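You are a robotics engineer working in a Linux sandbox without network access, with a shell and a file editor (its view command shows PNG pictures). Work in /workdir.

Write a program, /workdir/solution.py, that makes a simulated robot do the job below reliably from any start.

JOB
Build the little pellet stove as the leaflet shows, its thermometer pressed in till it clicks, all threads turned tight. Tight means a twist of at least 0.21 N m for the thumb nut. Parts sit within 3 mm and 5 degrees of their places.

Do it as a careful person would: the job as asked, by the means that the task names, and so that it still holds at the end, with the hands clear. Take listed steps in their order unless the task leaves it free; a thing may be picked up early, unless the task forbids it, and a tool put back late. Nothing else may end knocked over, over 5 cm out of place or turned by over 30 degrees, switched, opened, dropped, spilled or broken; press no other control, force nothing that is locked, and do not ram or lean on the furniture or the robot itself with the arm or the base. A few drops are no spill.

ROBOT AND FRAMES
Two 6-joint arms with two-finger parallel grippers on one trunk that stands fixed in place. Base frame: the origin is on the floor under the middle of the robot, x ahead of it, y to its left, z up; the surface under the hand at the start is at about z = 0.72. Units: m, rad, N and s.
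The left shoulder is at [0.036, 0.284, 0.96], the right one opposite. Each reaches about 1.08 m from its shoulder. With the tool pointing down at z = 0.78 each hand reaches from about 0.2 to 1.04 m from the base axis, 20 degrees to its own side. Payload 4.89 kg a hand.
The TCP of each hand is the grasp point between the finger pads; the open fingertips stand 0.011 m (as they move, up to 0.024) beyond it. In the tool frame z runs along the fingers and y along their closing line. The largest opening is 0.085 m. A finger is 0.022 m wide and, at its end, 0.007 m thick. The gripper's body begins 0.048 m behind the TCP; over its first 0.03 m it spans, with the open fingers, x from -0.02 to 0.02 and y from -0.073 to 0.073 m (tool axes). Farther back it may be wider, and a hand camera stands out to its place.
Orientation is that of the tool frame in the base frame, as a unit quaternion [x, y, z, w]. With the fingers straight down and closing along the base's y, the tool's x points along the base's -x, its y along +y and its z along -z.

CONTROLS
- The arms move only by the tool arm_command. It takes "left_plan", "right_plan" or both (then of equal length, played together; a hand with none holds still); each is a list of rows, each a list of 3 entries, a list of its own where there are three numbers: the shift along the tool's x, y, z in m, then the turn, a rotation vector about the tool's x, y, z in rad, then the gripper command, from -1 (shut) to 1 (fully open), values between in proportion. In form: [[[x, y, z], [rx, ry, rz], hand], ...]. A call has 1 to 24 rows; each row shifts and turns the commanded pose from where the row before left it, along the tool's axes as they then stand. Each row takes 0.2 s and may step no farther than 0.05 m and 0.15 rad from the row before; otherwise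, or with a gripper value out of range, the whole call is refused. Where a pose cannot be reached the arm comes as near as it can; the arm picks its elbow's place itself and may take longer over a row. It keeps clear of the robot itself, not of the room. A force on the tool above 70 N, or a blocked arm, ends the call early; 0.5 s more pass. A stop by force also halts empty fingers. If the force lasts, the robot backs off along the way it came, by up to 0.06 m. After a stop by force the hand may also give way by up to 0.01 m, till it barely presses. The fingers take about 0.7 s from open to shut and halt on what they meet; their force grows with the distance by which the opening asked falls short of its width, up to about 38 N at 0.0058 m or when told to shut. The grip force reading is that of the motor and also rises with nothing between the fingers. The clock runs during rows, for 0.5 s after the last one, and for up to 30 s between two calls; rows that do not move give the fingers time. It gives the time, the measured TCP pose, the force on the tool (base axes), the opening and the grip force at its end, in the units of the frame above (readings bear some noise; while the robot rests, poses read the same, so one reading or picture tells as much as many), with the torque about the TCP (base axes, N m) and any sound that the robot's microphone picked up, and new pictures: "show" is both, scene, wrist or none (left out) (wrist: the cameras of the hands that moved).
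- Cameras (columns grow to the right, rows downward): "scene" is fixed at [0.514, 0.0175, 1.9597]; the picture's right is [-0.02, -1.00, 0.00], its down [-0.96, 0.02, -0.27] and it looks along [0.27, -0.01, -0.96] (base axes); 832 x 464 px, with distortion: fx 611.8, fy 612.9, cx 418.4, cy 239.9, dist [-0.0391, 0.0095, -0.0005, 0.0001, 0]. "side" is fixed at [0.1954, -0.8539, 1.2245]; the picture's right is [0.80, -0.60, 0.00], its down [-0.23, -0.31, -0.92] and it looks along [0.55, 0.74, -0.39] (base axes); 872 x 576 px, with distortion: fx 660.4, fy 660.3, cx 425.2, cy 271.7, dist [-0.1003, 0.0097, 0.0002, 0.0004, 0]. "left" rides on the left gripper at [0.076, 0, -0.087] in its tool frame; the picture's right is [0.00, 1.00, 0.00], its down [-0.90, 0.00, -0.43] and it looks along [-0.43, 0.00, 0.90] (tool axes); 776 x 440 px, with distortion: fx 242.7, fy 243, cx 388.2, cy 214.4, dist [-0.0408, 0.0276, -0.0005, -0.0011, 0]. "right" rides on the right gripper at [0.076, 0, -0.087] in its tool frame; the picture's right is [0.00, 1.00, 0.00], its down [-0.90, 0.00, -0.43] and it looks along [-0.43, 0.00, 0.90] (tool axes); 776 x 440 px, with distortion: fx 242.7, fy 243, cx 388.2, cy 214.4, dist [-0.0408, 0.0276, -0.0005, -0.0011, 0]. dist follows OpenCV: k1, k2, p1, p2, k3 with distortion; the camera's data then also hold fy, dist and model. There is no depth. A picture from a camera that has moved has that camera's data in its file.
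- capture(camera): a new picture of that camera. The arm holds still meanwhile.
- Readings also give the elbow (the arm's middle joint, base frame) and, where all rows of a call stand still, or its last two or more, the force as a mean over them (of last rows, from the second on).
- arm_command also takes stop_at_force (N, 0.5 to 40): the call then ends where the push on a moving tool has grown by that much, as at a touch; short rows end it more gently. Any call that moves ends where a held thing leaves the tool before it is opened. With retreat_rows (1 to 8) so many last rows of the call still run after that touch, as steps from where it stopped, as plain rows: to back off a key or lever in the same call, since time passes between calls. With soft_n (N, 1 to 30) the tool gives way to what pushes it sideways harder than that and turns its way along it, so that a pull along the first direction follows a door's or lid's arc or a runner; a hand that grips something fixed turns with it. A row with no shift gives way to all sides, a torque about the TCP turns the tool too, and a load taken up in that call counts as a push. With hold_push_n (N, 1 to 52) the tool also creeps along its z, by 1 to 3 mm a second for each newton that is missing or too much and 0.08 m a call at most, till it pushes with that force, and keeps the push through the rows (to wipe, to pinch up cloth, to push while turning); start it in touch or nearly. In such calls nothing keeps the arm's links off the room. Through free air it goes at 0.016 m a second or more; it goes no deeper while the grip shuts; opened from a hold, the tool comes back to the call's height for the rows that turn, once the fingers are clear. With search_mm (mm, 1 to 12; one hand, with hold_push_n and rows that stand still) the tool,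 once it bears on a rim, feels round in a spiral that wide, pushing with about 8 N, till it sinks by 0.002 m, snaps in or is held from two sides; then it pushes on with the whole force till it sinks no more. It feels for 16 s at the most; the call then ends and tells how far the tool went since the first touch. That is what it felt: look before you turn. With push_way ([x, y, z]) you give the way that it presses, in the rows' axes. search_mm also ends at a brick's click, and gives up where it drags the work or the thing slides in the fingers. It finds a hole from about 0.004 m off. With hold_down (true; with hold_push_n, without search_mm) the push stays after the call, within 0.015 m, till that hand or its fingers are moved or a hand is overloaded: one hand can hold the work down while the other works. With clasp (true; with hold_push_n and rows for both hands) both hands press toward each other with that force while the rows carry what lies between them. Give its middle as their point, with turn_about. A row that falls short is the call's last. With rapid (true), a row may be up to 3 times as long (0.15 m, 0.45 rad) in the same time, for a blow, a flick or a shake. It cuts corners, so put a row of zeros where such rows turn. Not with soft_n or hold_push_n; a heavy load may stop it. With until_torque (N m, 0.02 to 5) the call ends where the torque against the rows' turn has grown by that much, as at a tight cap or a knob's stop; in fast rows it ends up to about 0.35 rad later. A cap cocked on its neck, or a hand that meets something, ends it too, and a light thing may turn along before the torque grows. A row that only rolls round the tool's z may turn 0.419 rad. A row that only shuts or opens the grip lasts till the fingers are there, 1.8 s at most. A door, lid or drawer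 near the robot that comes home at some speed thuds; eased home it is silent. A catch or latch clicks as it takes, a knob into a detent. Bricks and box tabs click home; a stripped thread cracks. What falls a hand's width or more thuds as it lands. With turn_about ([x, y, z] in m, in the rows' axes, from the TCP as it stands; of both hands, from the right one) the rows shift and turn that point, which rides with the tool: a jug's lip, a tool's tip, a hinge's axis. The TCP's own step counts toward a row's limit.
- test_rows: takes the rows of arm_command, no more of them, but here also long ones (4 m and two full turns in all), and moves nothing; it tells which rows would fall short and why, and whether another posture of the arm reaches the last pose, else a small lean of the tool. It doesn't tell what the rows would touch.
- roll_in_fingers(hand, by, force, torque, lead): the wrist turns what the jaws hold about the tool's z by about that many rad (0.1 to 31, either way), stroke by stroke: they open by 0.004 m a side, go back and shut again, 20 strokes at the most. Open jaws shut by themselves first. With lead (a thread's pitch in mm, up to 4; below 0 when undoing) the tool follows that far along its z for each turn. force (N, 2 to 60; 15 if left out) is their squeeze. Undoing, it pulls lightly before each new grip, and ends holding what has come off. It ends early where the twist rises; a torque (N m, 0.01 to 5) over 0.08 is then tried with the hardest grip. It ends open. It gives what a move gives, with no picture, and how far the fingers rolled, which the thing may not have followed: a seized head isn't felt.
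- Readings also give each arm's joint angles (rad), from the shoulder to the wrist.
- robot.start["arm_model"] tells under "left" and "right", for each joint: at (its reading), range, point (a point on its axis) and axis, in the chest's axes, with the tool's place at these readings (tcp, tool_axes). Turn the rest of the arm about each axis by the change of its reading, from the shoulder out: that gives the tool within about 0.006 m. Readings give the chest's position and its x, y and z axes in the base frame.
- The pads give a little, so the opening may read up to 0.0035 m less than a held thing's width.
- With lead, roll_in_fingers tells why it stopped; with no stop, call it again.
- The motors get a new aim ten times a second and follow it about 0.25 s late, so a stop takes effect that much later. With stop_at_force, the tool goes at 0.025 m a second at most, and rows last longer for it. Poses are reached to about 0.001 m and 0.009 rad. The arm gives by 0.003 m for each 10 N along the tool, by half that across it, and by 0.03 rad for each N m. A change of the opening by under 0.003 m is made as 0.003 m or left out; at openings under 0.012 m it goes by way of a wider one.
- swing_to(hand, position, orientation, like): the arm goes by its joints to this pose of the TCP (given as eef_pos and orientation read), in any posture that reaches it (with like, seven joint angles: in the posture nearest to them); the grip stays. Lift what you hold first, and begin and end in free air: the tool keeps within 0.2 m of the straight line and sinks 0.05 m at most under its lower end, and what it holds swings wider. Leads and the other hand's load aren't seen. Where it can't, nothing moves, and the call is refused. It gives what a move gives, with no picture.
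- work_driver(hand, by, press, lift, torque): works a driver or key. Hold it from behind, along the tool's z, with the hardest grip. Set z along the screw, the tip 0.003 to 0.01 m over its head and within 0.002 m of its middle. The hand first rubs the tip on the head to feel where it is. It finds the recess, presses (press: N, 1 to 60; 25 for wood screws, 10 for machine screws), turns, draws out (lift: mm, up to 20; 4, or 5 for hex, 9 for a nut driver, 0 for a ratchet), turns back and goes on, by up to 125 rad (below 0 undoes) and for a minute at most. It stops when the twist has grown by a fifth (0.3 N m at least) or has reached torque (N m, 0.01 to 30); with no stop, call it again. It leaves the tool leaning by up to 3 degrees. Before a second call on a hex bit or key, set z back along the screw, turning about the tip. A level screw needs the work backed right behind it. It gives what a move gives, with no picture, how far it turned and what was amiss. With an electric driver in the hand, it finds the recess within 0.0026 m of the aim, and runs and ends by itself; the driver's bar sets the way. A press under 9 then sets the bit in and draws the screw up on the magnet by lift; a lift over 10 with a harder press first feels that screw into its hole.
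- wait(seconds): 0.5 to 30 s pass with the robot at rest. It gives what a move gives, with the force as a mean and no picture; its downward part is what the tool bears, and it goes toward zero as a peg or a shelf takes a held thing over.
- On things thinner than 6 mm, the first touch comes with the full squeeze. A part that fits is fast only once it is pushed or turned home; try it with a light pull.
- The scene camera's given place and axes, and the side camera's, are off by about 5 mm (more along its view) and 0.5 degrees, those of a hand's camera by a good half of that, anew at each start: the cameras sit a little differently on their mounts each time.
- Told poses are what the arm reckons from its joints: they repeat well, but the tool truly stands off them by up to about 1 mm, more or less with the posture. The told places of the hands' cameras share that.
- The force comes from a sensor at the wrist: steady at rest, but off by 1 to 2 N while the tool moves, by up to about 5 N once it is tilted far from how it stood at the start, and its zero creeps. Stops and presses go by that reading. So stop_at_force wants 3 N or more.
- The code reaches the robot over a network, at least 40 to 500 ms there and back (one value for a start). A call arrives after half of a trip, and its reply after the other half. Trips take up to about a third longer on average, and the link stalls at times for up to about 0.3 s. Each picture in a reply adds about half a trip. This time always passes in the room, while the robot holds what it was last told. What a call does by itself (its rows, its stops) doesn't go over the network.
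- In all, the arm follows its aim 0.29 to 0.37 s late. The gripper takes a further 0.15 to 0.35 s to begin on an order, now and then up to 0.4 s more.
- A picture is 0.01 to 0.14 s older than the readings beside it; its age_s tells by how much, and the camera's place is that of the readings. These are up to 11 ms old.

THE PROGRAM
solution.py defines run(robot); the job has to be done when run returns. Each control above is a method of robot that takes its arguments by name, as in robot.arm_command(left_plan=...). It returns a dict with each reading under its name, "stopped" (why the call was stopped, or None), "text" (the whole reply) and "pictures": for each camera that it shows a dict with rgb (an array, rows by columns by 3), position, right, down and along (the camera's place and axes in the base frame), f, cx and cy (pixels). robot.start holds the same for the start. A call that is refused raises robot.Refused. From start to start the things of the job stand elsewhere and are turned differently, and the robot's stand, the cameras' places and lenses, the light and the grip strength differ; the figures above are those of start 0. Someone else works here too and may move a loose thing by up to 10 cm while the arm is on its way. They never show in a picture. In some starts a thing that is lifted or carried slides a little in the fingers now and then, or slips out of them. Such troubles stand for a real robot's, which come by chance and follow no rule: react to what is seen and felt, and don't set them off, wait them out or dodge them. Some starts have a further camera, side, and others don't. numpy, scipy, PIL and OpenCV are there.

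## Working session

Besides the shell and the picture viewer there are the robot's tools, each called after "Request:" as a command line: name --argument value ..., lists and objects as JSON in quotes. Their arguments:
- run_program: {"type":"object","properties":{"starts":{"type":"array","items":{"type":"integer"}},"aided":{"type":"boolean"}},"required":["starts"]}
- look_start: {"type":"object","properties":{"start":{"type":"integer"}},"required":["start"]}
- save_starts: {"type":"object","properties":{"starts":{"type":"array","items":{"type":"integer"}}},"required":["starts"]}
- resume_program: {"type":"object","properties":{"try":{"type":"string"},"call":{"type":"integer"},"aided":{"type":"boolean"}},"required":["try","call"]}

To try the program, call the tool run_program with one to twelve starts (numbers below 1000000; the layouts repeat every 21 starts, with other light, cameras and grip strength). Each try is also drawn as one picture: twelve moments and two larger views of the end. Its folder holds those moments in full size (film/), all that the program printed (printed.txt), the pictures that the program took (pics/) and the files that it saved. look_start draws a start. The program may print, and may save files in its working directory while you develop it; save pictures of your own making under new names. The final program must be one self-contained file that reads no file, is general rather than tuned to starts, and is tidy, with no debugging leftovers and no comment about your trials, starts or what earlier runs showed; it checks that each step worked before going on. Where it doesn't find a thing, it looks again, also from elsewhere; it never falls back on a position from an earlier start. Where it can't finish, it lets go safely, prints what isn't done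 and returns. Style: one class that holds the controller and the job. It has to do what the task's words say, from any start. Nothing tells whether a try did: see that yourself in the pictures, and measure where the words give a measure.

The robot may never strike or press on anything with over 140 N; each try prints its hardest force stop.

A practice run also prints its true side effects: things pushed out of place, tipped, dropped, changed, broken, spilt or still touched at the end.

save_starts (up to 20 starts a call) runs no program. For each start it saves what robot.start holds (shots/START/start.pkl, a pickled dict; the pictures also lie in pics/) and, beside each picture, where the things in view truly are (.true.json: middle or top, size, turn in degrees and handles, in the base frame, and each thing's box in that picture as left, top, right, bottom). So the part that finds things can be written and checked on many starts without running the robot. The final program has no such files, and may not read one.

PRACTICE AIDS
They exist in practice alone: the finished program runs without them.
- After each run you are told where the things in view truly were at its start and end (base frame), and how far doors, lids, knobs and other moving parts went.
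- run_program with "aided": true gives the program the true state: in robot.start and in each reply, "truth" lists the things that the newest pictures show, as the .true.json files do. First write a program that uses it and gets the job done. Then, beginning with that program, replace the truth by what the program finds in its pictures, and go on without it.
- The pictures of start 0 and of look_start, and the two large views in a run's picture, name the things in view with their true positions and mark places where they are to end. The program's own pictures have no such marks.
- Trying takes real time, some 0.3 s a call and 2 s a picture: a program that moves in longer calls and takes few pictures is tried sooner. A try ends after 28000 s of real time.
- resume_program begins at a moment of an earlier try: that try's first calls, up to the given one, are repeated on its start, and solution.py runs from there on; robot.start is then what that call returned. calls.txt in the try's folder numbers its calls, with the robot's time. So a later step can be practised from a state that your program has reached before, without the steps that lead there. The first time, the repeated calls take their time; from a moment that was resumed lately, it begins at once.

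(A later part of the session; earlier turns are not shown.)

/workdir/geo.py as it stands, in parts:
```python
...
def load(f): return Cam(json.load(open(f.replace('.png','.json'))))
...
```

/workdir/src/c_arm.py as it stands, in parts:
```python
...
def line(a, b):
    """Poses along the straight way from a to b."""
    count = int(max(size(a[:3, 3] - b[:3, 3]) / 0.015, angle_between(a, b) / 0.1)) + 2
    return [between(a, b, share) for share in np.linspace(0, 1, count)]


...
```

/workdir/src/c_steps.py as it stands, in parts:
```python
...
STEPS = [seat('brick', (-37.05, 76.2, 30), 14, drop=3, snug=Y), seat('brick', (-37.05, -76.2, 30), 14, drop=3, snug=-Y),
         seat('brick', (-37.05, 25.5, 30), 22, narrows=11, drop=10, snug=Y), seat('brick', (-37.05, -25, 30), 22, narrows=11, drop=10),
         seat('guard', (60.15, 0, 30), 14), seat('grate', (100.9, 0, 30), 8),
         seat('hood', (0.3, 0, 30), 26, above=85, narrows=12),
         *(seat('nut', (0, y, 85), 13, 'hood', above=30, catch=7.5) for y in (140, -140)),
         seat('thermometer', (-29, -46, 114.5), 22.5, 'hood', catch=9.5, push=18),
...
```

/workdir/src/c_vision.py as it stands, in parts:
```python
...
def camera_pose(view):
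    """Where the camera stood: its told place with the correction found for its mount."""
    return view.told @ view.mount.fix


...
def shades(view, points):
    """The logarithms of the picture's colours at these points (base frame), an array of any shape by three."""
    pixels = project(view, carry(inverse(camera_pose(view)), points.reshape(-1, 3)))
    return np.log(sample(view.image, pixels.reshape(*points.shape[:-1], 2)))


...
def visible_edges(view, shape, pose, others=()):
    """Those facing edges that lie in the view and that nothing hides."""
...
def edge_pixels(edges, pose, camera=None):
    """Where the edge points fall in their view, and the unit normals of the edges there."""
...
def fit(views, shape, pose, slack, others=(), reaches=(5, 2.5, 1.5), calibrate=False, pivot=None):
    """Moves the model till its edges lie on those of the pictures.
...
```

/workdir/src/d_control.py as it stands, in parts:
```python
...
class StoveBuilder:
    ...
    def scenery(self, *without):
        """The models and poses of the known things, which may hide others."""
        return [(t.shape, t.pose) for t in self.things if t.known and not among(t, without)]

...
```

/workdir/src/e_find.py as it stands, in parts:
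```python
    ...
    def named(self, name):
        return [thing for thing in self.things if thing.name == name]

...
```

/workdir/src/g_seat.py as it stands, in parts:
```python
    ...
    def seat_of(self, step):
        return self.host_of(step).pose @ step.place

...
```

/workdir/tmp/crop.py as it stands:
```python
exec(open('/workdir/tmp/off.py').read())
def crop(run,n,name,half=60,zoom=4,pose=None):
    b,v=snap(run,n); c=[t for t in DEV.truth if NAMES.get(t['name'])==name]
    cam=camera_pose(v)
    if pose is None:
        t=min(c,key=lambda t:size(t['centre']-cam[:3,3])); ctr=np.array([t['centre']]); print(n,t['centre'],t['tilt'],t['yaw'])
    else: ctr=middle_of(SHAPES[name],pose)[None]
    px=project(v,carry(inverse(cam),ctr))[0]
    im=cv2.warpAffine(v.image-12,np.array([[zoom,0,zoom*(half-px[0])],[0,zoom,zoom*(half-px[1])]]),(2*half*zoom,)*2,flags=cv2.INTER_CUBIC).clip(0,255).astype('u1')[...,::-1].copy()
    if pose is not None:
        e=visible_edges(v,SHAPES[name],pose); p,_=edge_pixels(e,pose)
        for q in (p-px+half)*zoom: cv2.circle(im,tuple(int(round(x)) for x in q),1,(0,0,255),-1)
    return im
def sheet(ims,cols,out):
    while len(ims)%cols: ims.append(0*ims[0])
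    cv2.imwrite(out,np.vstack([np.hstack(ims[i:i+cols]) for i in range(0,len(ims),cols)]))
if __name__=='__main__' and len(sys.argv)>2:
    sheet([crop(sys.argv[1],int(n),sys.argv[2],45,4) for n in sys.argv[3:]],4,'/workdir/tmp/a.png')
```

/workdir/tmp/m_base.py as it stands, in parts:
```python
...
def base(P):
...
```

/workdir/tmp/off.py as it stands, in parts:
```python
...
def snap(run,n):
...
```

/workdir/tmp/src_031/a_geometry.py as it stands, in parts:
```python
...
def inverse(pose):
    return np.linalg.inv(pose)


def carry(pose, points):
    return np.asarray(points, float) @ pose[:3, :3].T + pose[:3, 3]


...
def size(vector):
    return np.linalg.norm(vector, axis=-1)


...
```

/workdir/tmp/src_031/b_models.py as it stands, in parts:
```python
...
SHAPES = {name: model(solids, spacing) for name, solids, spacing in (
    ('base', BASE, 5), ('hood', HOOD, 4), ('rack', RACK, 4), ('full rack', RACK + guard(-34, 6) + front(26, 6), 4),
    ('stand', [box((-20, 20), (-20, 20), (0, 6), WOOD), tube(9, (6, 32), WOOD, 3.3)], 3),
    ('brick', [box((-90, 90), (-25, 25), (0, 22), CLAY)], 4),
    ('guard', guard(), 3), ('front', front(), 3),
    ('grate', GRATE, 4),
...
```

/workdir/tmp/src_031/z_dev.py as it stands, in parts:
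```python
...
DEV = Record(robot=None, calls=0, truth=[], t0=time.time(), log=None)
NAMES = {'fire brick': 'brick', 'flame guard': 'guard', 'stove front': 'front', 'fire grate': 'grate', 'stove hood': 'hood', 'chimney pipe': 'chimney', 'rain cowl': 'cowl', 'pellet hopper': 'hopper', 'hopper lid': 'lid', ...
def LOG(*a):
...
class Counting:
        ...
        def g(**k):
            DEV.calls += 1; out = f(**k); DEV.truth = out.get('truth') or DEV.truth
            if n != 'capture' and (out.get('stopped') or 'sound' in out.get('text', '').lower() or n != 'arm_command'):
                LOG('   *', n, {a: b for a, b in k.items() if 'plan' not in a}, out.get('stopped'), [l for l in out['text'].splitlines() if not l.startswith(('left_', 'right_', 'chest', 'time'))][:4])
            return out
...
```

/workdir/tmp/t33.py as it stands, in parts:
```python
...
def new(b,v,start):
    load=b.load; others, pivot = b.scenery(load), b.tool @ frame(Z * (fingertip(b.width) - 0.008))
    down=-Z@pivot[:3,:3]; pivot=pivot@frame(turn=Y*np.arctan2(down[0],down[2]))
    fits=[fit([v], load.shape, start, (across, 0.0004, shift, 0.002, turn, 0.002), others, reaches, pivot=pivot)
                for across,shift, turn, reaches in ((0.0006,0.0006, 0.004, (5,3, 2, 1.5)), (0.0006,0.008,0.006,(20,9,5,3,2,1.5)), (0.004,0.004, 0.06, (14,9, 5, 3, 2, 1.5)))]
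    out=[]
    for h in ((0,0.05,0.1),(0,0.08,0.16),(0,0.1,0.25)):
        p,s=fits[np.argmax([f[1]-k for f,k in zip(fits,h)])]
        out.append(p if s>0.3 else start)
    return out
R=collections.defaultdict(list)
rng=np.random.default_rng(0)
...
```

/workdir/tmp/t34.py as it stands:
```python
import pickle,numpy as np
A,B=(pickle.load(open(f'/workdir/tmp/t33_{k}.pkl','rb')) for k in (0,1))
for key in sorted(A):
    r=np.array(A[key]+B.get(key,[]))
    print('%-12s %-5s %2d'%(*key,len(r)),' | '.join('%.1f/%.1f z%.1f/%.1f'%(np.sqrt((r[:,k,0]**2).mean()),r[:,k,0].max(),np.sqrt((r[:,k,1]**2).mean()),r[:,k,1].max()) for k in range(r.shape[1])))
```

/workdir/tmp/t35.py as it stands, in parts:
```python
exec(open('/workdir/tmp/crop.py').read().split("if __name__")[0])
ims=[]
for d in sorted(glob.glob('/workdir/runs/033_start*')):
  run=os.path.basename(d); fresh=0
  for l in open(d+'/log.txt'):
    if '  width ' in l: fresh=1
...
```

View /workdir/tmp/a.png

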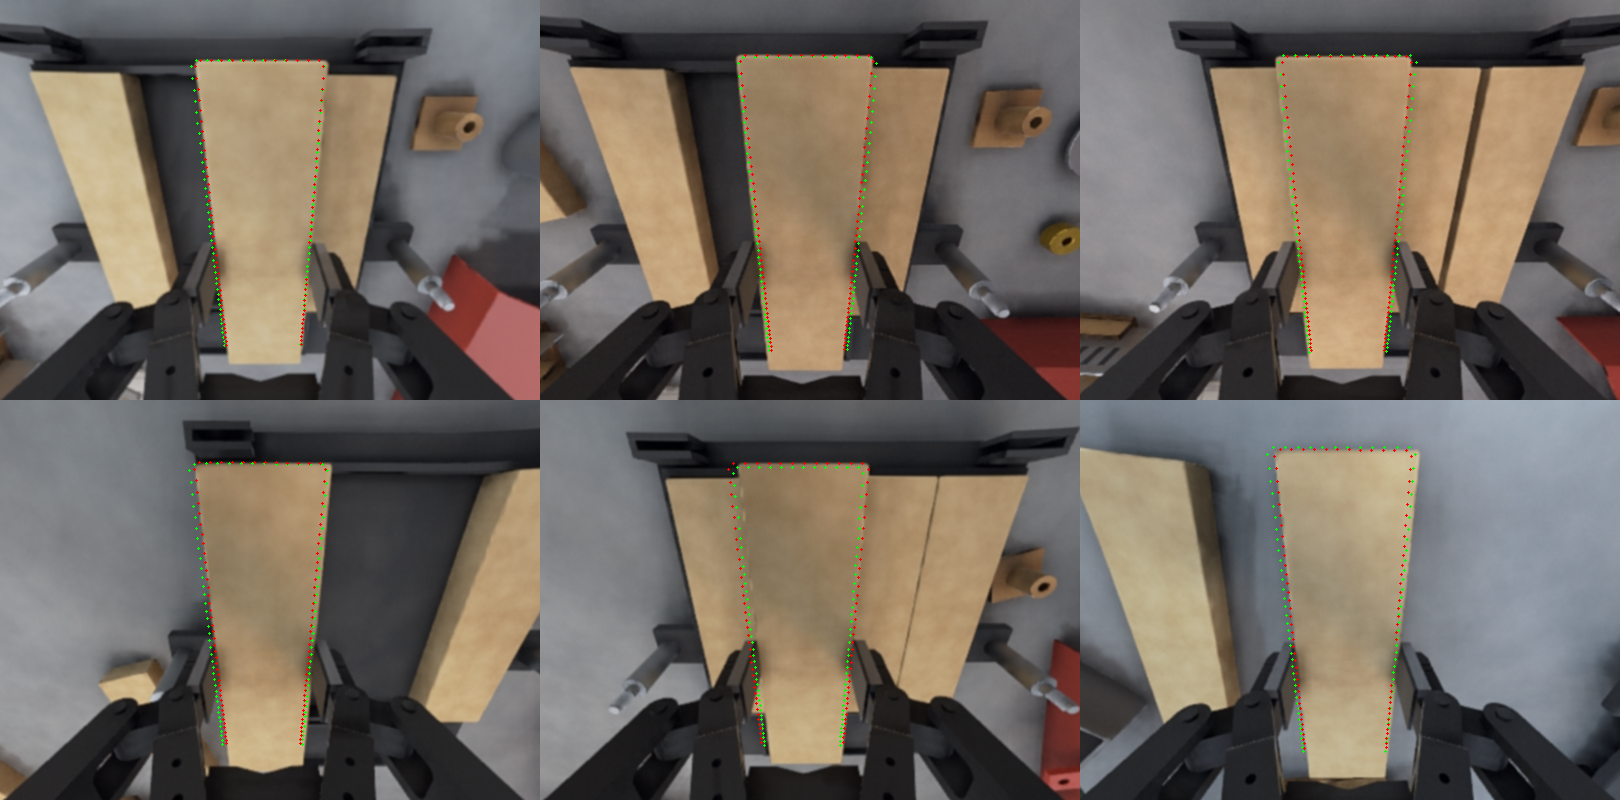

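```bash
cd /workdir && python3 - <<'EOF'
s=open('tmp/t33.py').read()
a=s.index("    fits=[fit([v], load.shape, start, (across"); b=s.index("R=collections")
s=s[:a]+'''    out=[]
    for side,yaw,r0 in ((0.0004,0.002,(5,3,2,1.5)),(0.001,0.005,(5,3,2,1.5)),(0.001,0.005,(3,2,1.5))):
        first=fit([v], load.shape, start, (0.0006, side, 0.0006, 0.002, 0.004, yaw), others, r0, pivot=pivot)
        fits=[first]+[fit([v], load.shape, start, (across, side, shift, 0.002, turn, yaw), others, reaches, pivot=pivot)
                for across,shift, turn, reaches in ((0.0006,0.008,0.006,(20,9,5,3,2,1.5)), (0.004,0.004, 0.06, (14,9, 5, 3, 2, 1.5)))]
        h=(0,0.1,0.25) if size(load.shape.high-load.shape.low)<0.15 else (0,0.07,0.1)
        p,s=fits[np.argmax([f[1]-k for f,k in zip(fits,h)])]
        out.append(p if s>0.3 else start)
    return out
'''+s[b:]
open('tmp/t33.py','w').write(s)
EOF
(OMP_NUM_THREADS=1 ./py tmp/t33.py 0 & OMP_NUM_THREADS=1 ./py tmp/t33.py 1; wait); ./py tmp/t34.py; ./py tmp/t35.py guard all
```

```text
brick        -7mm  53 1.3/2.6 z6.9/7.6 | 1.3/2.6 z4.1/9.5 | 1.4/2.6 z3.7/8.4 | 1.6/2.6 z1.1/2.4 | 1.6/2.6 z1.1/2.4
brick        3mm   53 1.3/2.6 z3.2/5.4 | 1.4/2.7 z2.1/6.6 | 1.4/2.6 z2.1/7.6 | 1.6/2.6 z0.9/2.1 | 1.6/2.6 z0.9/2.1
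brick        4deg  53 2.2/4.4 z0.5/2.5 | 1.4/2.7 z1.6/5.7 | 1.5/2.7 z1.8/5.9 | 1.6/2.7 z0.9/1.5 | 1.6/2.7 z0.9/1.5
brick        none  53 1.3/2.6 z0.5/2.4 | 1.4/2.7 z2.2/7.2 | 1.4/2.7 z2.4/7.3 | 1.6/2.7 z0.8/2.3 | 1.6/2.7 z0.9/2.3
chimney      -7mm  11 1.0/1.7 z7.1/7.5 | 1.2/2.3 z0.9/1.6 | 1.1/1.8 z0.4/0.6 | 1.3/1.9 z0.3/0.7 | 1.3/1.9 z0.3/0.7
chimney      3mm   11 1.0/1.7 z2.9/3.6 | 3.2/10.0 z1.4/4.4 | 1.1/1.8 z0.8/2.4 | 1.3/1.9 z0.3/0.8 | 1.3/1.9 z0.3/0.8
chimney      4deg  11 5.9/7.3 z0.4/0.8 | 2.1/5.9 z0.5/0.7 | 2.8/5.9 z0.5/0.8 | 2.6/6.0 z0.5/0.8 | 1.4/2.1 z0.4/0.7
chimney      none  11 1.0/1.7 z0.4/0.6 | 1.0/1.8 z0.4/0.7 | 1.1/1.8 z0.3/0.6 | 1.3/1.8 z0.3/0.7 | 1.3/1.9 z0.3/0.7
cowl         -7mm   9 0.9/1.6 z7.4/7.8 | 2.1/3.9 z1.7/3.2 | 1.0/1.8 z1.0/1.7 | 1.5/2.5 z0.8/1.5 | 1.5/2.5 z0.8/1.5
cowl         3mm    9 0.9/1.6 z2.6/3.0 | 1.0/1.6 z1.1/2.6 | 1.0/1.7 z1.1/2.6 | 1.2/1.8 z1.0/2.4 | 1.2/1.8 z1.1/2.6
cowl         4deg   9 2.2/3.8 z0.4/0.7 | 2.0/4.0 z0.6/1.6 | 2.1/3.5 z1.0/2.7 | 2.0/3.4 z0.5/1.0 | 2.1/3.7 z0.6/1.1
cowl         none   9 0.9/1.6 z0.5/0.8 | 0.9/1.6 z0.8/1.8 | 1.0/1.6 z0.5/1.1 | 1.3/1.8 z0.5/1.1 | 1.2/1.8 z0.5/1.1
front        -7mm   8 1.5/2.4 z7.2/8.1 | 1.8/2.7 z1.2/2.3 | 1.7/2.4 z1.6/3.1 | 1.8/2.3 z1.6/4.3 | 1.8/2.3 z0.6/1.0
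front        3mm    8 1.5/2.4 z3.1/5.7 | 1.8/2.4 z2.2/4.9 | 1.7/2.4 z2.3/5.6 | 1.9/2.3 z0.7/1.6 | 1.9/2.3 z0.7/1.7
front        4deg   8 6.6/8.0 z1.0/1.8 | 2.1/3.9 z1.6/3.0 | 2.2/4.1 z1.4/2.0 | 3.3/8.1 z1.2/3.0 | 3.3/8.1 z1.2/3.0
front        none   8 1.5/2.4 z1.1/2.7 | 1.6/2.4 z1.4/2.7 | 1.7/2.4 z1.1/2.7 | 1.8/2.4 z1.0/2.6 | 1.8/2.4 z1.0/2.6
grate        -7mm  12 1.1/2.0 z6.7/7.3 | 1.5/2.8 z0.6/0.8 | 0.9/1.4 z0.7/1.3 | 1.2/2.3 z0.5/1.4 | 1.2/2.3 z0.5/1.4
grate        3mm   12 1.1/2.0 z3.4/3.9 | 2.2/5.7 z0.8/1.3 | 1.2/3.1 z1.0/1.9 | 1.3/2.2 z1.0/2.2 | 1.3/2.2 z0.9/2.2
grate        4deg  12 1.6/2.8 z0.6/1.1 | 2.4/5.2 z0.8/1.3 | 1.7/2.9 z0.7/1.3 | 1.7/2.8 z0.5/0.8 | 1.7/2.9 z0.6/1.4
grate        none  12 1.1/2.0 z0.5/0.9 | 2.1/5.4 z0.6/0.8 | 1.1/2.0 z0.7/1.4 | 1.2/2.0 z0.4/0.8 | 1.2/2.0 z0.6/1.3
guard        -7mm  14 4.9/12.6 z7.3/8.5 | 4.9/12.7 z7.2/8.6 | 4.9/12.7 z6.8/8.6 | 5.0/12.7 z6.2/8.6 | 5.0/12.7 z6.5/10.8
guard        3mm   14 4.9/12.6 z2.8/3.6 | 4.6/11.9 z2.4/3.4 | 5.0/12.6 z2.2/2.9 | 5.0/12.6 z2.8/3.7 | 5.0/12.6 z2.4/3.3
guard        4deg  14 6.7/15.8 z4.2/4.9 | 6.8/15.8 z4.7/9.0 | 6.7/15.8 z4.8/10.2 | 6.8/15.8 z4.9/9.3 | 6.7/15.8 z4.0/7.2
guard        none  14 4.9/12.6 z0.6/1.5 | 4.9/14.1 z1.7/3.9 | 5.2/14.0 z1.2/3.9 | 5.0/12.7 z0.6/1.5 | 5.0/12.7 z1.0/2.4
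hood         -7mm  15 0.9/1.9 z7.1/7.9 | 1.0/1.8 z0.7/1.6 | 1.0/1.8 z0.8/1.6 | 1.0/1.9 z0.6/1.0 | 1.0/1.9 z0.6/1.0
hood         3mm   15 0.9/1.9 z3.2/6.4 | 1.1/2.0 z0.6/1.1 | 1.1/2.0 z0.7/1.3 | 1.0/2.1 z0.5/0.8 | 1.0/2.1 z0.5/0.8
hood         4deg  15 8.7/10.5 z1.4/4.5 | 1.2/2.0 z0.6/1.1 | 1.4/2.9 z0.7/1.7 | 1.1/2.1 z0.5/1.2 | 1.1/2.1 z0.5/1.2
hood         none  15 0.9/1.9 z1.0/3.4 | 1.0/1.9 z0.6/1.2 | 1.0/1.9 z0.5/1.0 | 1.0/2.0 z0.5/0.8 | 1.0/2.0 z0.5/0.8
hopper       -7mm  12 1.3/2.0 z6.8/7.2 | 1.9/4.5 z2.2/6.6 | 1.7/4.5 z1.1/2.3 | 1.9/4.5 z1.1/2.3 | 1.9/4.5 z1.1/2.3
hopper       3mm   12 1.3/2.0 z3.2/3.7 | 1.5/4.1 z1.3/1.9 | 1.1/2.1 z1.5/3.0 | 1.5/3.5 z1.5/3.0 | 1.5/3.5 z1.5/3.0
hopper       4deg  12 2.9/4.7 z0.4/0.8 | 1.9/4.3 z1.1/1.8 | 2.3/4.4 z1.0/1.8 | 2.2/4.3 z1.0/1.8 | 2.0/4.3 z1.0/1.8
hopper       none  12 1.3/2.0 z0.4/0.7 | 1.9/4.2 z1.1/1.8 | 1.2/2.0 z0.7/1.9 | 1.4/2.2 z0.7/2.0 | 1.3/2.1 z0.7/2.0
lid          -7mm  13 0.9/1.5 z8.2/8.7 | 1.8/3.6 z4.3/8.4 | 1.1/2.2 z1.7/3.7 | 1.1/1.6 z1.3/2.4 | 1.1/1.6 z1.3/2.4
lid          3mm   13 0.9/1.5 z1.9/2.4 | 1.2/2.2 z1.1/2.1 | 1.0/1.5 z1.4/2.5 | 1.1/1.6 z1.1/2.3 | 1.1/1.6 z1.2/2.3
lid          4deg  13 1.6/2.9 z1.2/1.6 | 1.5/2.8 z1.3/2.9 | 1.6/2.7 z1.3/2.7 | 1.7/2.8 z1.1/1.6 | 1.7/2.9 z1.2/2.1
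lid          none  13 0.9/1.5 z1.2/1.7 | 1.0/1.6 z1.2/1.7 | 0.9/1.6 z1.2/1.7 | 1.1/1.6 z1.2/1.7 | 1.1/1.7 z1.2/1.7
nut          -7mm  34 0.9/1.6 z7.0/7.7 | 2.6/4.5 z3.4/9.4 | 1.6/4.1 z1.7/7.4 | 1.6/3.9 z1.0/3.1 | 1.6/3.9 z1.0/3.1
nut          3mm   34 0.9/1.6 z3.1/6.2 | 1.5/2.8 z1.0/1.9 | 1.3/2.8 z0.8/2.6 | 1.4/3.0 z0.7/1.6 | 1.4/3.0 z0.7/1.6
nut          4deg  34 1.4/2.4 z0.8/3.3 | 2.0/3.9 z1.4/2.4 | 1.8/3.9 z1.1/2.4 | 1.9/3.2 z1.0/2.4 | 1.9/3.2 z1.0/2.4
nut          none  34 0.9/1.6 z0.8/3.2 | 1.7/3.3 z1.0/2.0 | 1.1/3.1 z0.5/1.8 | 1.3/3.1 z0.5/1.8 | 1.2/3.0 z0.4/1.5
thermometer  -7mm  11 0.9/1.2 z6.9/7.3 | 3.0/4.3 z1.3/2.9 | 1.0/1.5 z1.5/3.2 | 1.0/1.4 z1.5/3.1 | 1.0/1.4 z1.5/3.1
thermometer  3mm   11 0.9/1.2 z3.2/3.7 | 1.3/2.6 z2.6/3.5 | 1.0/1.5 z2.4/3.4 | 1.1/1.6 z2.3/3.3 | 1.1/1.6 z2.3/3.3
thermometer  4deg  11 3.0/3.6 z0.4/0.8 | 2.7/3.7 z1.3/3.6 | 3.1/3.8 z1.2/3.3 | 3.0/3.9 z0.7/1.3 | 3.2/3.9 z1.1/3.1
thermometer  none  11 0.9/1.2 z0.3/0.7 | 1.1/1.6 z1.6/2.9 | 1.0/1.4 z1.6/3.3 | 1.1/1.7 z1.6/3.2 | 1.0/1.3 z1.8/3.2
033_start210 206 [ 0.7  1.4 -0.8] [ 1.3  0.5 -3.1] [206]   hold 0.36 (-0.0 0.4 -0.0 | -0.01 -0.01 0.04) 0.60 (-0.8 0.5 0.8 | -0.02 -1.27 0.05) F [-0.5  0.4 -3.2]
033_start211 260 [ 0.5 -0.9 -0.1] [ 0.1 -1.  -0. ] [260]   hold 0.68 (0.1 0.2 0.0 | -0.00 -0.01 0.01) 0.83 (-0.1 0.4 -0.8 | -0.00 0.53 0.01) F [-0.8 -0.5 -1.5]
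033_start212 306 [-0.7 -0.5 -0.2] [-0.9 -0.5 -0.2] [306]   hold 0.85 (0.0 0.2 -0.0 | -0.00 -0.00 0.05) 0.86 (-0.4 0.2 -1.0 | -0.00 -0.26 0.04) F [-0.6  0.2 -1.7]
033_start213 191 [ 0.4 -0.3  0.3] [-0.5 -0.5  0.4] [191]   hold 0.31 (-0.0 -0.1 -0.0 | 0.00 -0.00 0.02) 0.49 (-0.2 0.9 -0.8 | -0.01 0.51 -0.00) F [ 0.   0.1 -2.4]
033_start214 258 [ 0.1 -0.1  0.6] [-0.4 -0.8 -3.5] [258]   hold 0.26 (-0.0 0.3 0.0 | 0.00 -0.00 -0.00) 0.35 (-0.8 0.4 0.7 | -0.00 1.35 -0.01) F [ 0.   0.3 -2.4]
033_start215 192 [ 0.9 -0.3 -0.1] [ 1.3 -0.3 -0.1] [192]   hold 0.79 (0.0 0.4 -0.0 | -0.00 0.00 0.03) 0.82 (0.9 0.4 -0.1 | -0.00 1.15 0.03) F [-0.3 -0.1 -2. ]
033_start216 303 [ 0.5  0.1 -0.3] [ 0.7  0.4 -1.2] [303]   hold 0.17 (0.0 0.0 0.0 | -0.00 0.00 0.00) 0.33 (-0.1 0.3 -0.2 | -0.01 0.94 -0.01) F [-0.2  1.4 -1.4]
033_start217 177 [-0.4 -0.   0.2] [ 0.   1.  -3.9] [177]   hold 0.55 (0.0 -0.1 0.0 | -0.00 0.00 -0.00) 0.73 (-0.2 -0.3 1.9 | -0.00 -2.60 -0.05) F [-0.4 -0.5 -1.8]
033_start218 439 [-0.5  2.8 -0.4] [-0.6  2.8 -0.4] [439]   hold 0.95 (0.0 -0.1 -0.0 | -0.00 0.00 0.03) 0.97 (-0.6 -0.1 -0.9 | -0.00 -0.01 0.03) F [ 1.   1.4 -1.5]
033_start219 226 [-0.5 12.7  2. ] [-1.3 15.4  1.6] [226]   hold 0.32 (0.0 0.1 -0.0 | 0.00 0.00 0.01) 0.31 (3.2 -0.7 0.7 | -0.01 -0.51 0.00) F [-0.1 -0.5 -1.8]
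033_start219 301 [-0.3 12.4 -0.6] [-0.6 10.2  0. ] [301]   hold 0.27 (-0.0 0.0 -0.0 | -0.00 -0.00 -0.00) 0.31 (2.8 -0.2 1.0 | -0.00 -0.67 -0.01) F [-0.2 -0.4 -1.2]
033_start219 410 [-0.7 12.6 -0.1] [-1.4 14.7  0. ] [410]   hold 0.45 (-0.0 -0.5 -0.0 | -0.00 -0.00 -0.01) 0.61 (3.0 -0.7 1.4 | -0.01 -0.60 -0.01) F [ 0.  -0.6 -1.5]
033_start219 481 [-0.5  0.5 -1.5] [-0.8  0.5 -1.6] [481]   hold 0.69 (-0.0 0.3 0.0 | 0.00 -0.00 -0.00) 0.70 (-1.5 0.3 0.9 | 0.00 0.89 -0.00) F [-1.  -0.1 -1. ]
033_start225 337 [-0.7  1.6 -0.3] [-0.7  1.6 -0.3] [337]   hold 0.87 (0.0 -0.0 0.0 | -0.00 0.00 -0.00) 0.82 (-2.0 -0.0 -0.5 | -0.01 -1.05 -0.00) F [-1.   0.8 -1. ]
033_start229 232 [ 0.6  1.4 -0.2] [ 0.9  1.4 -0.1] [232]   hold 0.82 (-0.1 -0.3 -0.0 | -0.02 -0.00 0.01) 0.75 (-0.1 -0.3 -0.1 | -0.01 -2.11 0.01) F [ 0.6  0.  -2.5]
```

View /workdir/tmp/a.png

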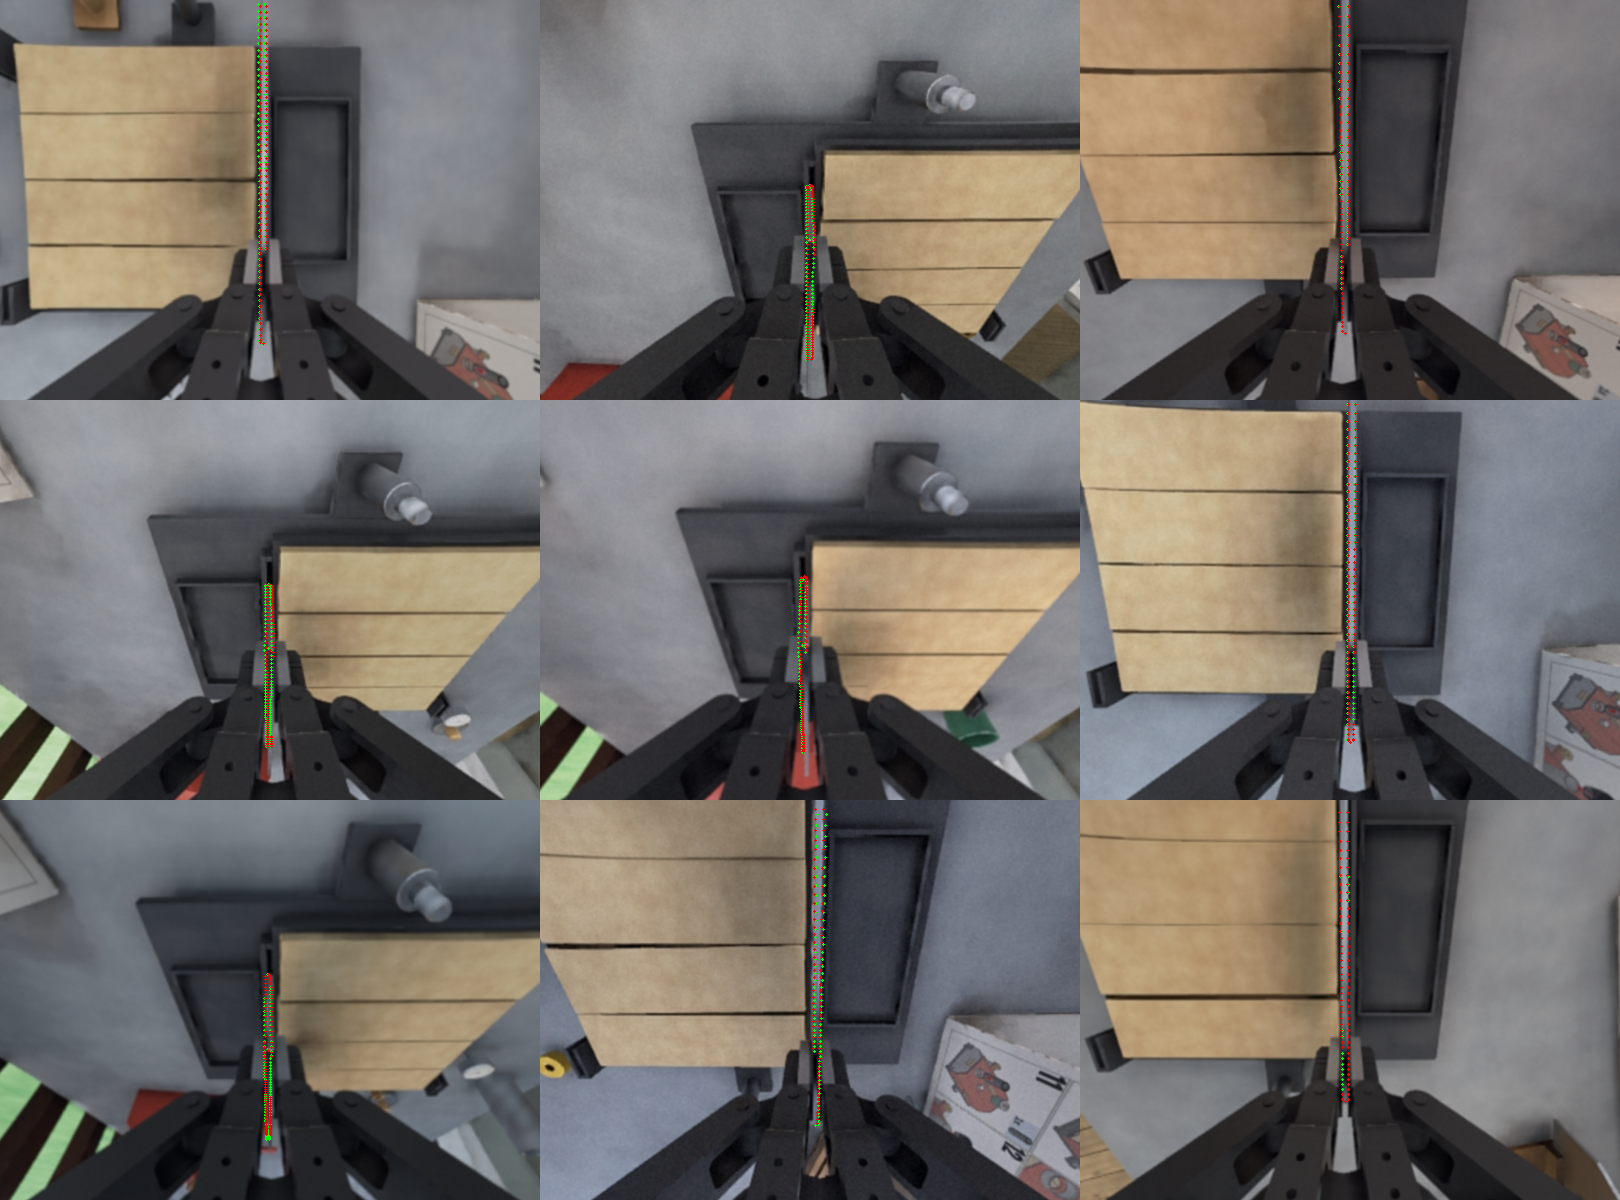

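```bash
cd /workdir && cat > tmp/t36.py <<'EOF'
exec(open('/workdir/tmp/crop.py').read().split("if __name__")[0])
ims=[]
for n in (198,200,216,218,292,294):
    b,v=snap('033_start219',n); g=b.named('guard')[0]
    im=(v.image-12).clip(0,255).astype('u1')[...,::-1].copy()
    e=visible_edges(v,g.shape,g.pose,b.scenery(g)); px,_=edge_pixels(e,g.pose)
    for q in px[::2]: cv2.circle(im,tuple(int(round(x)) for x in q),1,(0,0,255),-1)
    ims.append(im); print([t for t in DEV.truth if t['name']=='flame guard'])
sheet(ims,2,'/workdir/tmp/a.png')
EOF
./py tmp/t36.py
```

```text
[{'name': 'flame guard', 'centre': [0.921, -0.301, 0.752], 'size': [0.18, 0.003, 0.052], 'yaw': -72.0, 'tilt': 3, 'foot_top_z': [0.726, 0.778]}]
[{'name': 'flame guard', 'centre': [0.921, -0.301, 0.752], 'size': [0.18, 0.003, 0.052], 'yaw': -72.0, 'tilt': 3, 'foot_top_z': [0.726, 0.778]}]
[{'name': 'flame guard', 'centre': [0.925, -0.299, 0.752], 'size': [0.18, 0.003, 0.052], 'yaw': -72.0, 'tilt': 7, 'foot_top_z': [0.726, 0.778]}]
[{'name': 'flame guard', 'centre': [0.925, -0.299, 0.752], 'size': [0.18, 0.003, 0.052], 'yaw': -72.0, 'tilt': 7, 'foot_top_z': [0.726, 0.778]}]
[{'name': 'flame guard', 'centre': [0.866, 0.037, 0.783], 'size': [0.18, 0.003, 0.052], 'yaw': 82.0, 'tilt': 5, 'foot_top_z': [0.75, 0.817]}]
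[{'name': 'flame guard', 'centre': [0.866, 0.037, 0.783], 'size': [0.18, 0.003, 0.052], 'yaw': 82.0, 'tilt': 5, 'foot_top_z': [0.75, 0.817]}]
```

View /workdir/tmp/a.png

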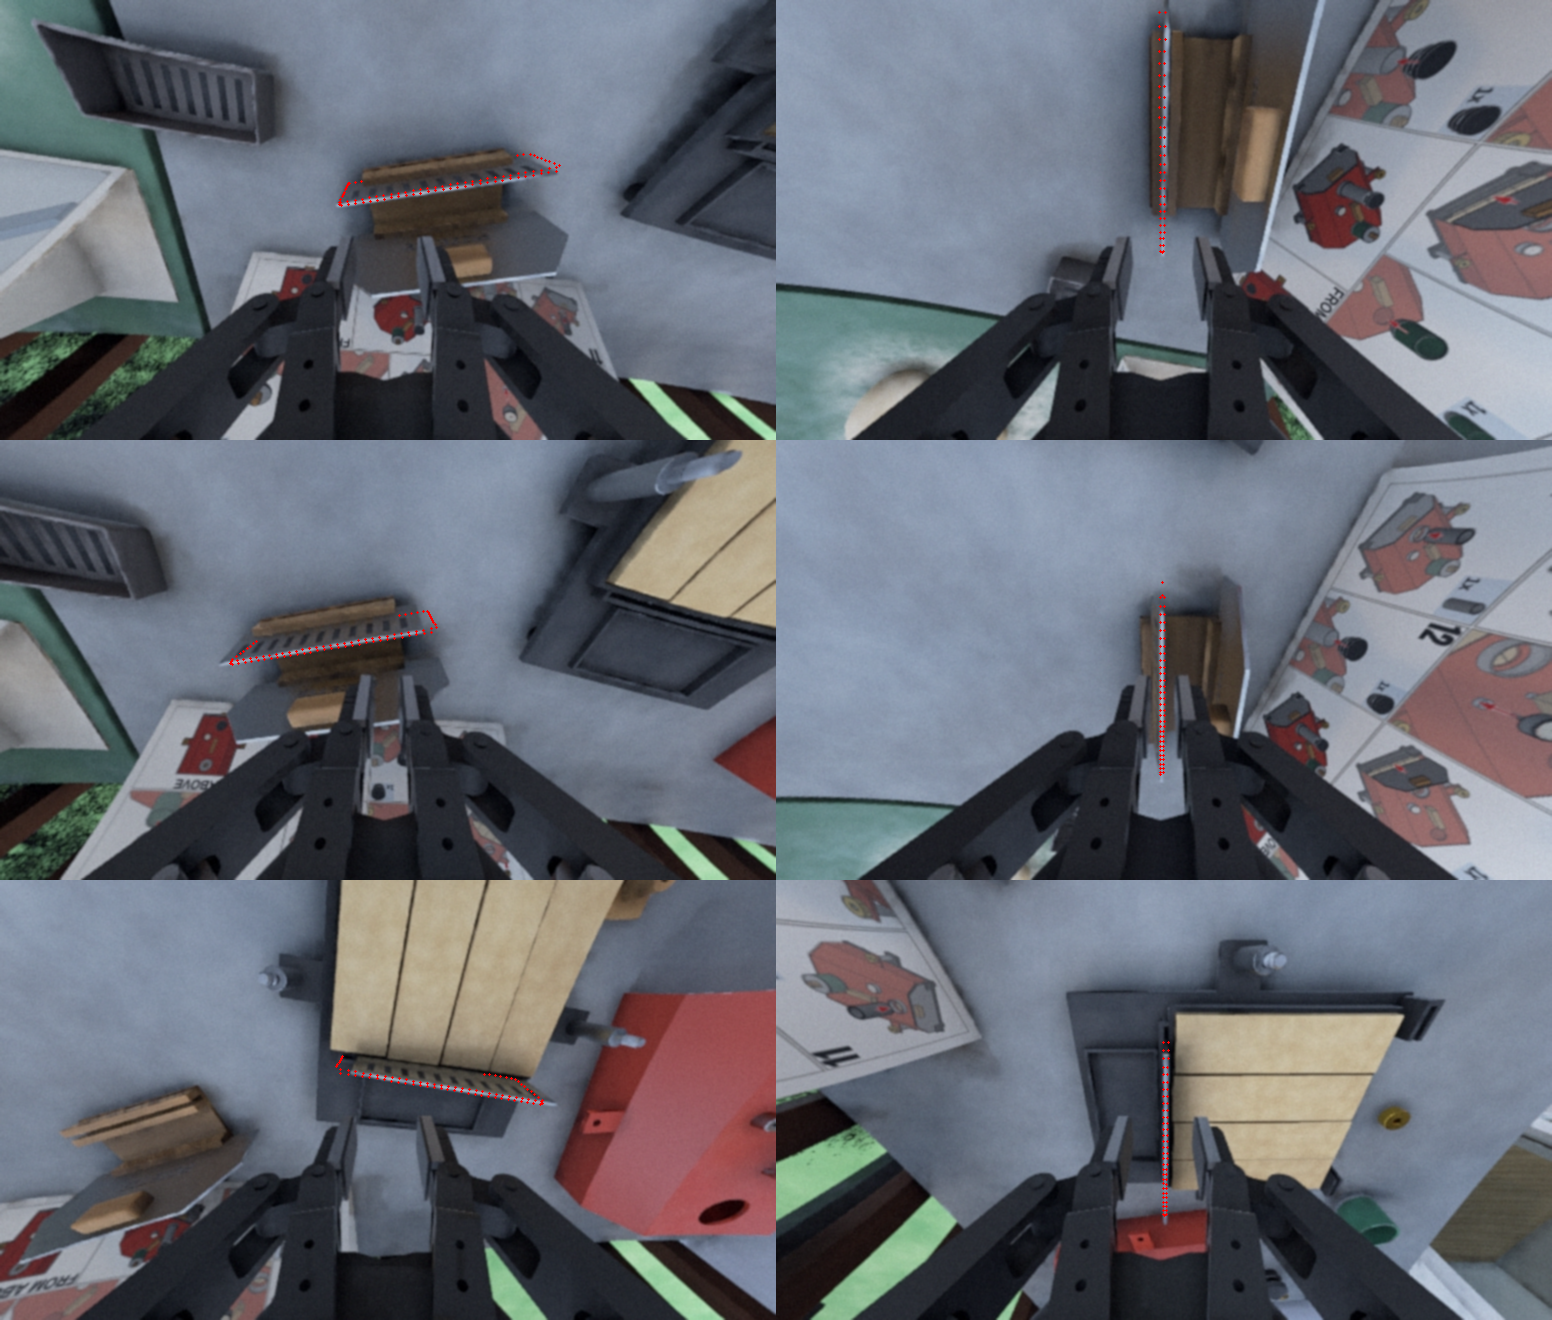

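```bash
cd /workdir && cat > tmp/t37.py <<'EOF'
exec(open('/workdir/tmp/crop.py').read().split("if __name__")[0])
ims=[]
for d in sorted(glob.glob('/workdir/runs/033_start*')):
  run=os.path.basename(d)
  ns=[int(l[1:l.index(']')]) for l in open(d+'/log.txt') if '  sway ' in l][-1:]
  ns+=[int(l[1:l.index(']')]) for l in open(d+'/log.txt') if '  seat guard ' in l][-1:]
  for n in ns:
    b,v=snap(run,n); step=STEPS[4]; sh=SHAPES['guard']
    others = [(SHAPES['base'], b.base.pose)] + [(SHAPES[s.name], b.seat_of(s)) for s in STEPS[:4]]
    pose, share = fit([v], sh, b.seat_of(step), (0.0005, 0.001, 0.0003, 0, 0.06, 0.003), others, (9, 5, 2.5, 1.5))
    s=np.sign(carry(inverse(pose),camera_pose(v)[:3,3])[0])
    ys,zs=np.meshgrid(np.arange(-100,100,0.25),np.arange(60,-5,-0.25))
    im=np.exp(shades(v,carry(pose,np.stack([0*ys+1.5*s,ys,zs],-1).reshape(-1,3)*1e-3).reshape(*ys.shape,3)))-12
    im=(im*1.3).clip(0,255).astype('u1')[...,::-1].copy()
    for y in range(-90,91,10): cv2.line(im,(400+4*y,0),(400+4*y,8 if y%50 else 16),(0,0,255))
    for z in range(0,60,10): cv2.line(im,(0,240-4*z),(10,240-4*z),(0,0,255))
    cv2.putText(im,f'{run[-3:]} {n} {s}',(20,25),0,0.5,(0,0,255)); ims.append(im)
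sheet(ims[:10],2,'/workdir/tmp/a.png')
EOF
./py tmp/t37.py; sed -n 1,235p src/a_geometry.py | grep -n "def \|^[A-Z]" 
```

```text
10:X, Y, Z = np.eye(3)
11:MM = 0.001
12:TABLE = 0.72
17:def frame(place=(0, 0, 0), turn=(0, 0, 0)):
25:def flat(x, y, yaw=0.0, z=TABLE):
29:def inverse(pose):
33:def carry(pose, points):
37:def ground_of(pose):
42:def shifted(pose, by):
46:def turn_of(pose):
50:def yaw_of(pose):
54:def lean_of(pose):
58:def tilt_of(pose):
62:def size(vector):
66:def unit(vector):
70:def direction(angle):
74:def apart(a, b):
79:def angle_between(a, b):
83:def among(thing, things):
87:def between(a, b, share):
96:def prism(outline, axis, low, high, paint):
108:def box(xs, ys, zs, paint):
112:def fence(xs, ys, zs, wall, paint):
119:def tube(radius, zs, paint, bore=0.0, at=(0, 0)):
123:def moved(solid, by):
131:def model(solids, spacing):
154:def trace(shape, eye, rays):
184:def distance(shape, points):
196:def lowest(shape, pose):
200:def middle_of(shape, pose):
204:def on_table(shape, pose):
208:def footprint(shape, poses, margin):
215:def overlap(a, b):
220:def outline_points(shape, eye):
```

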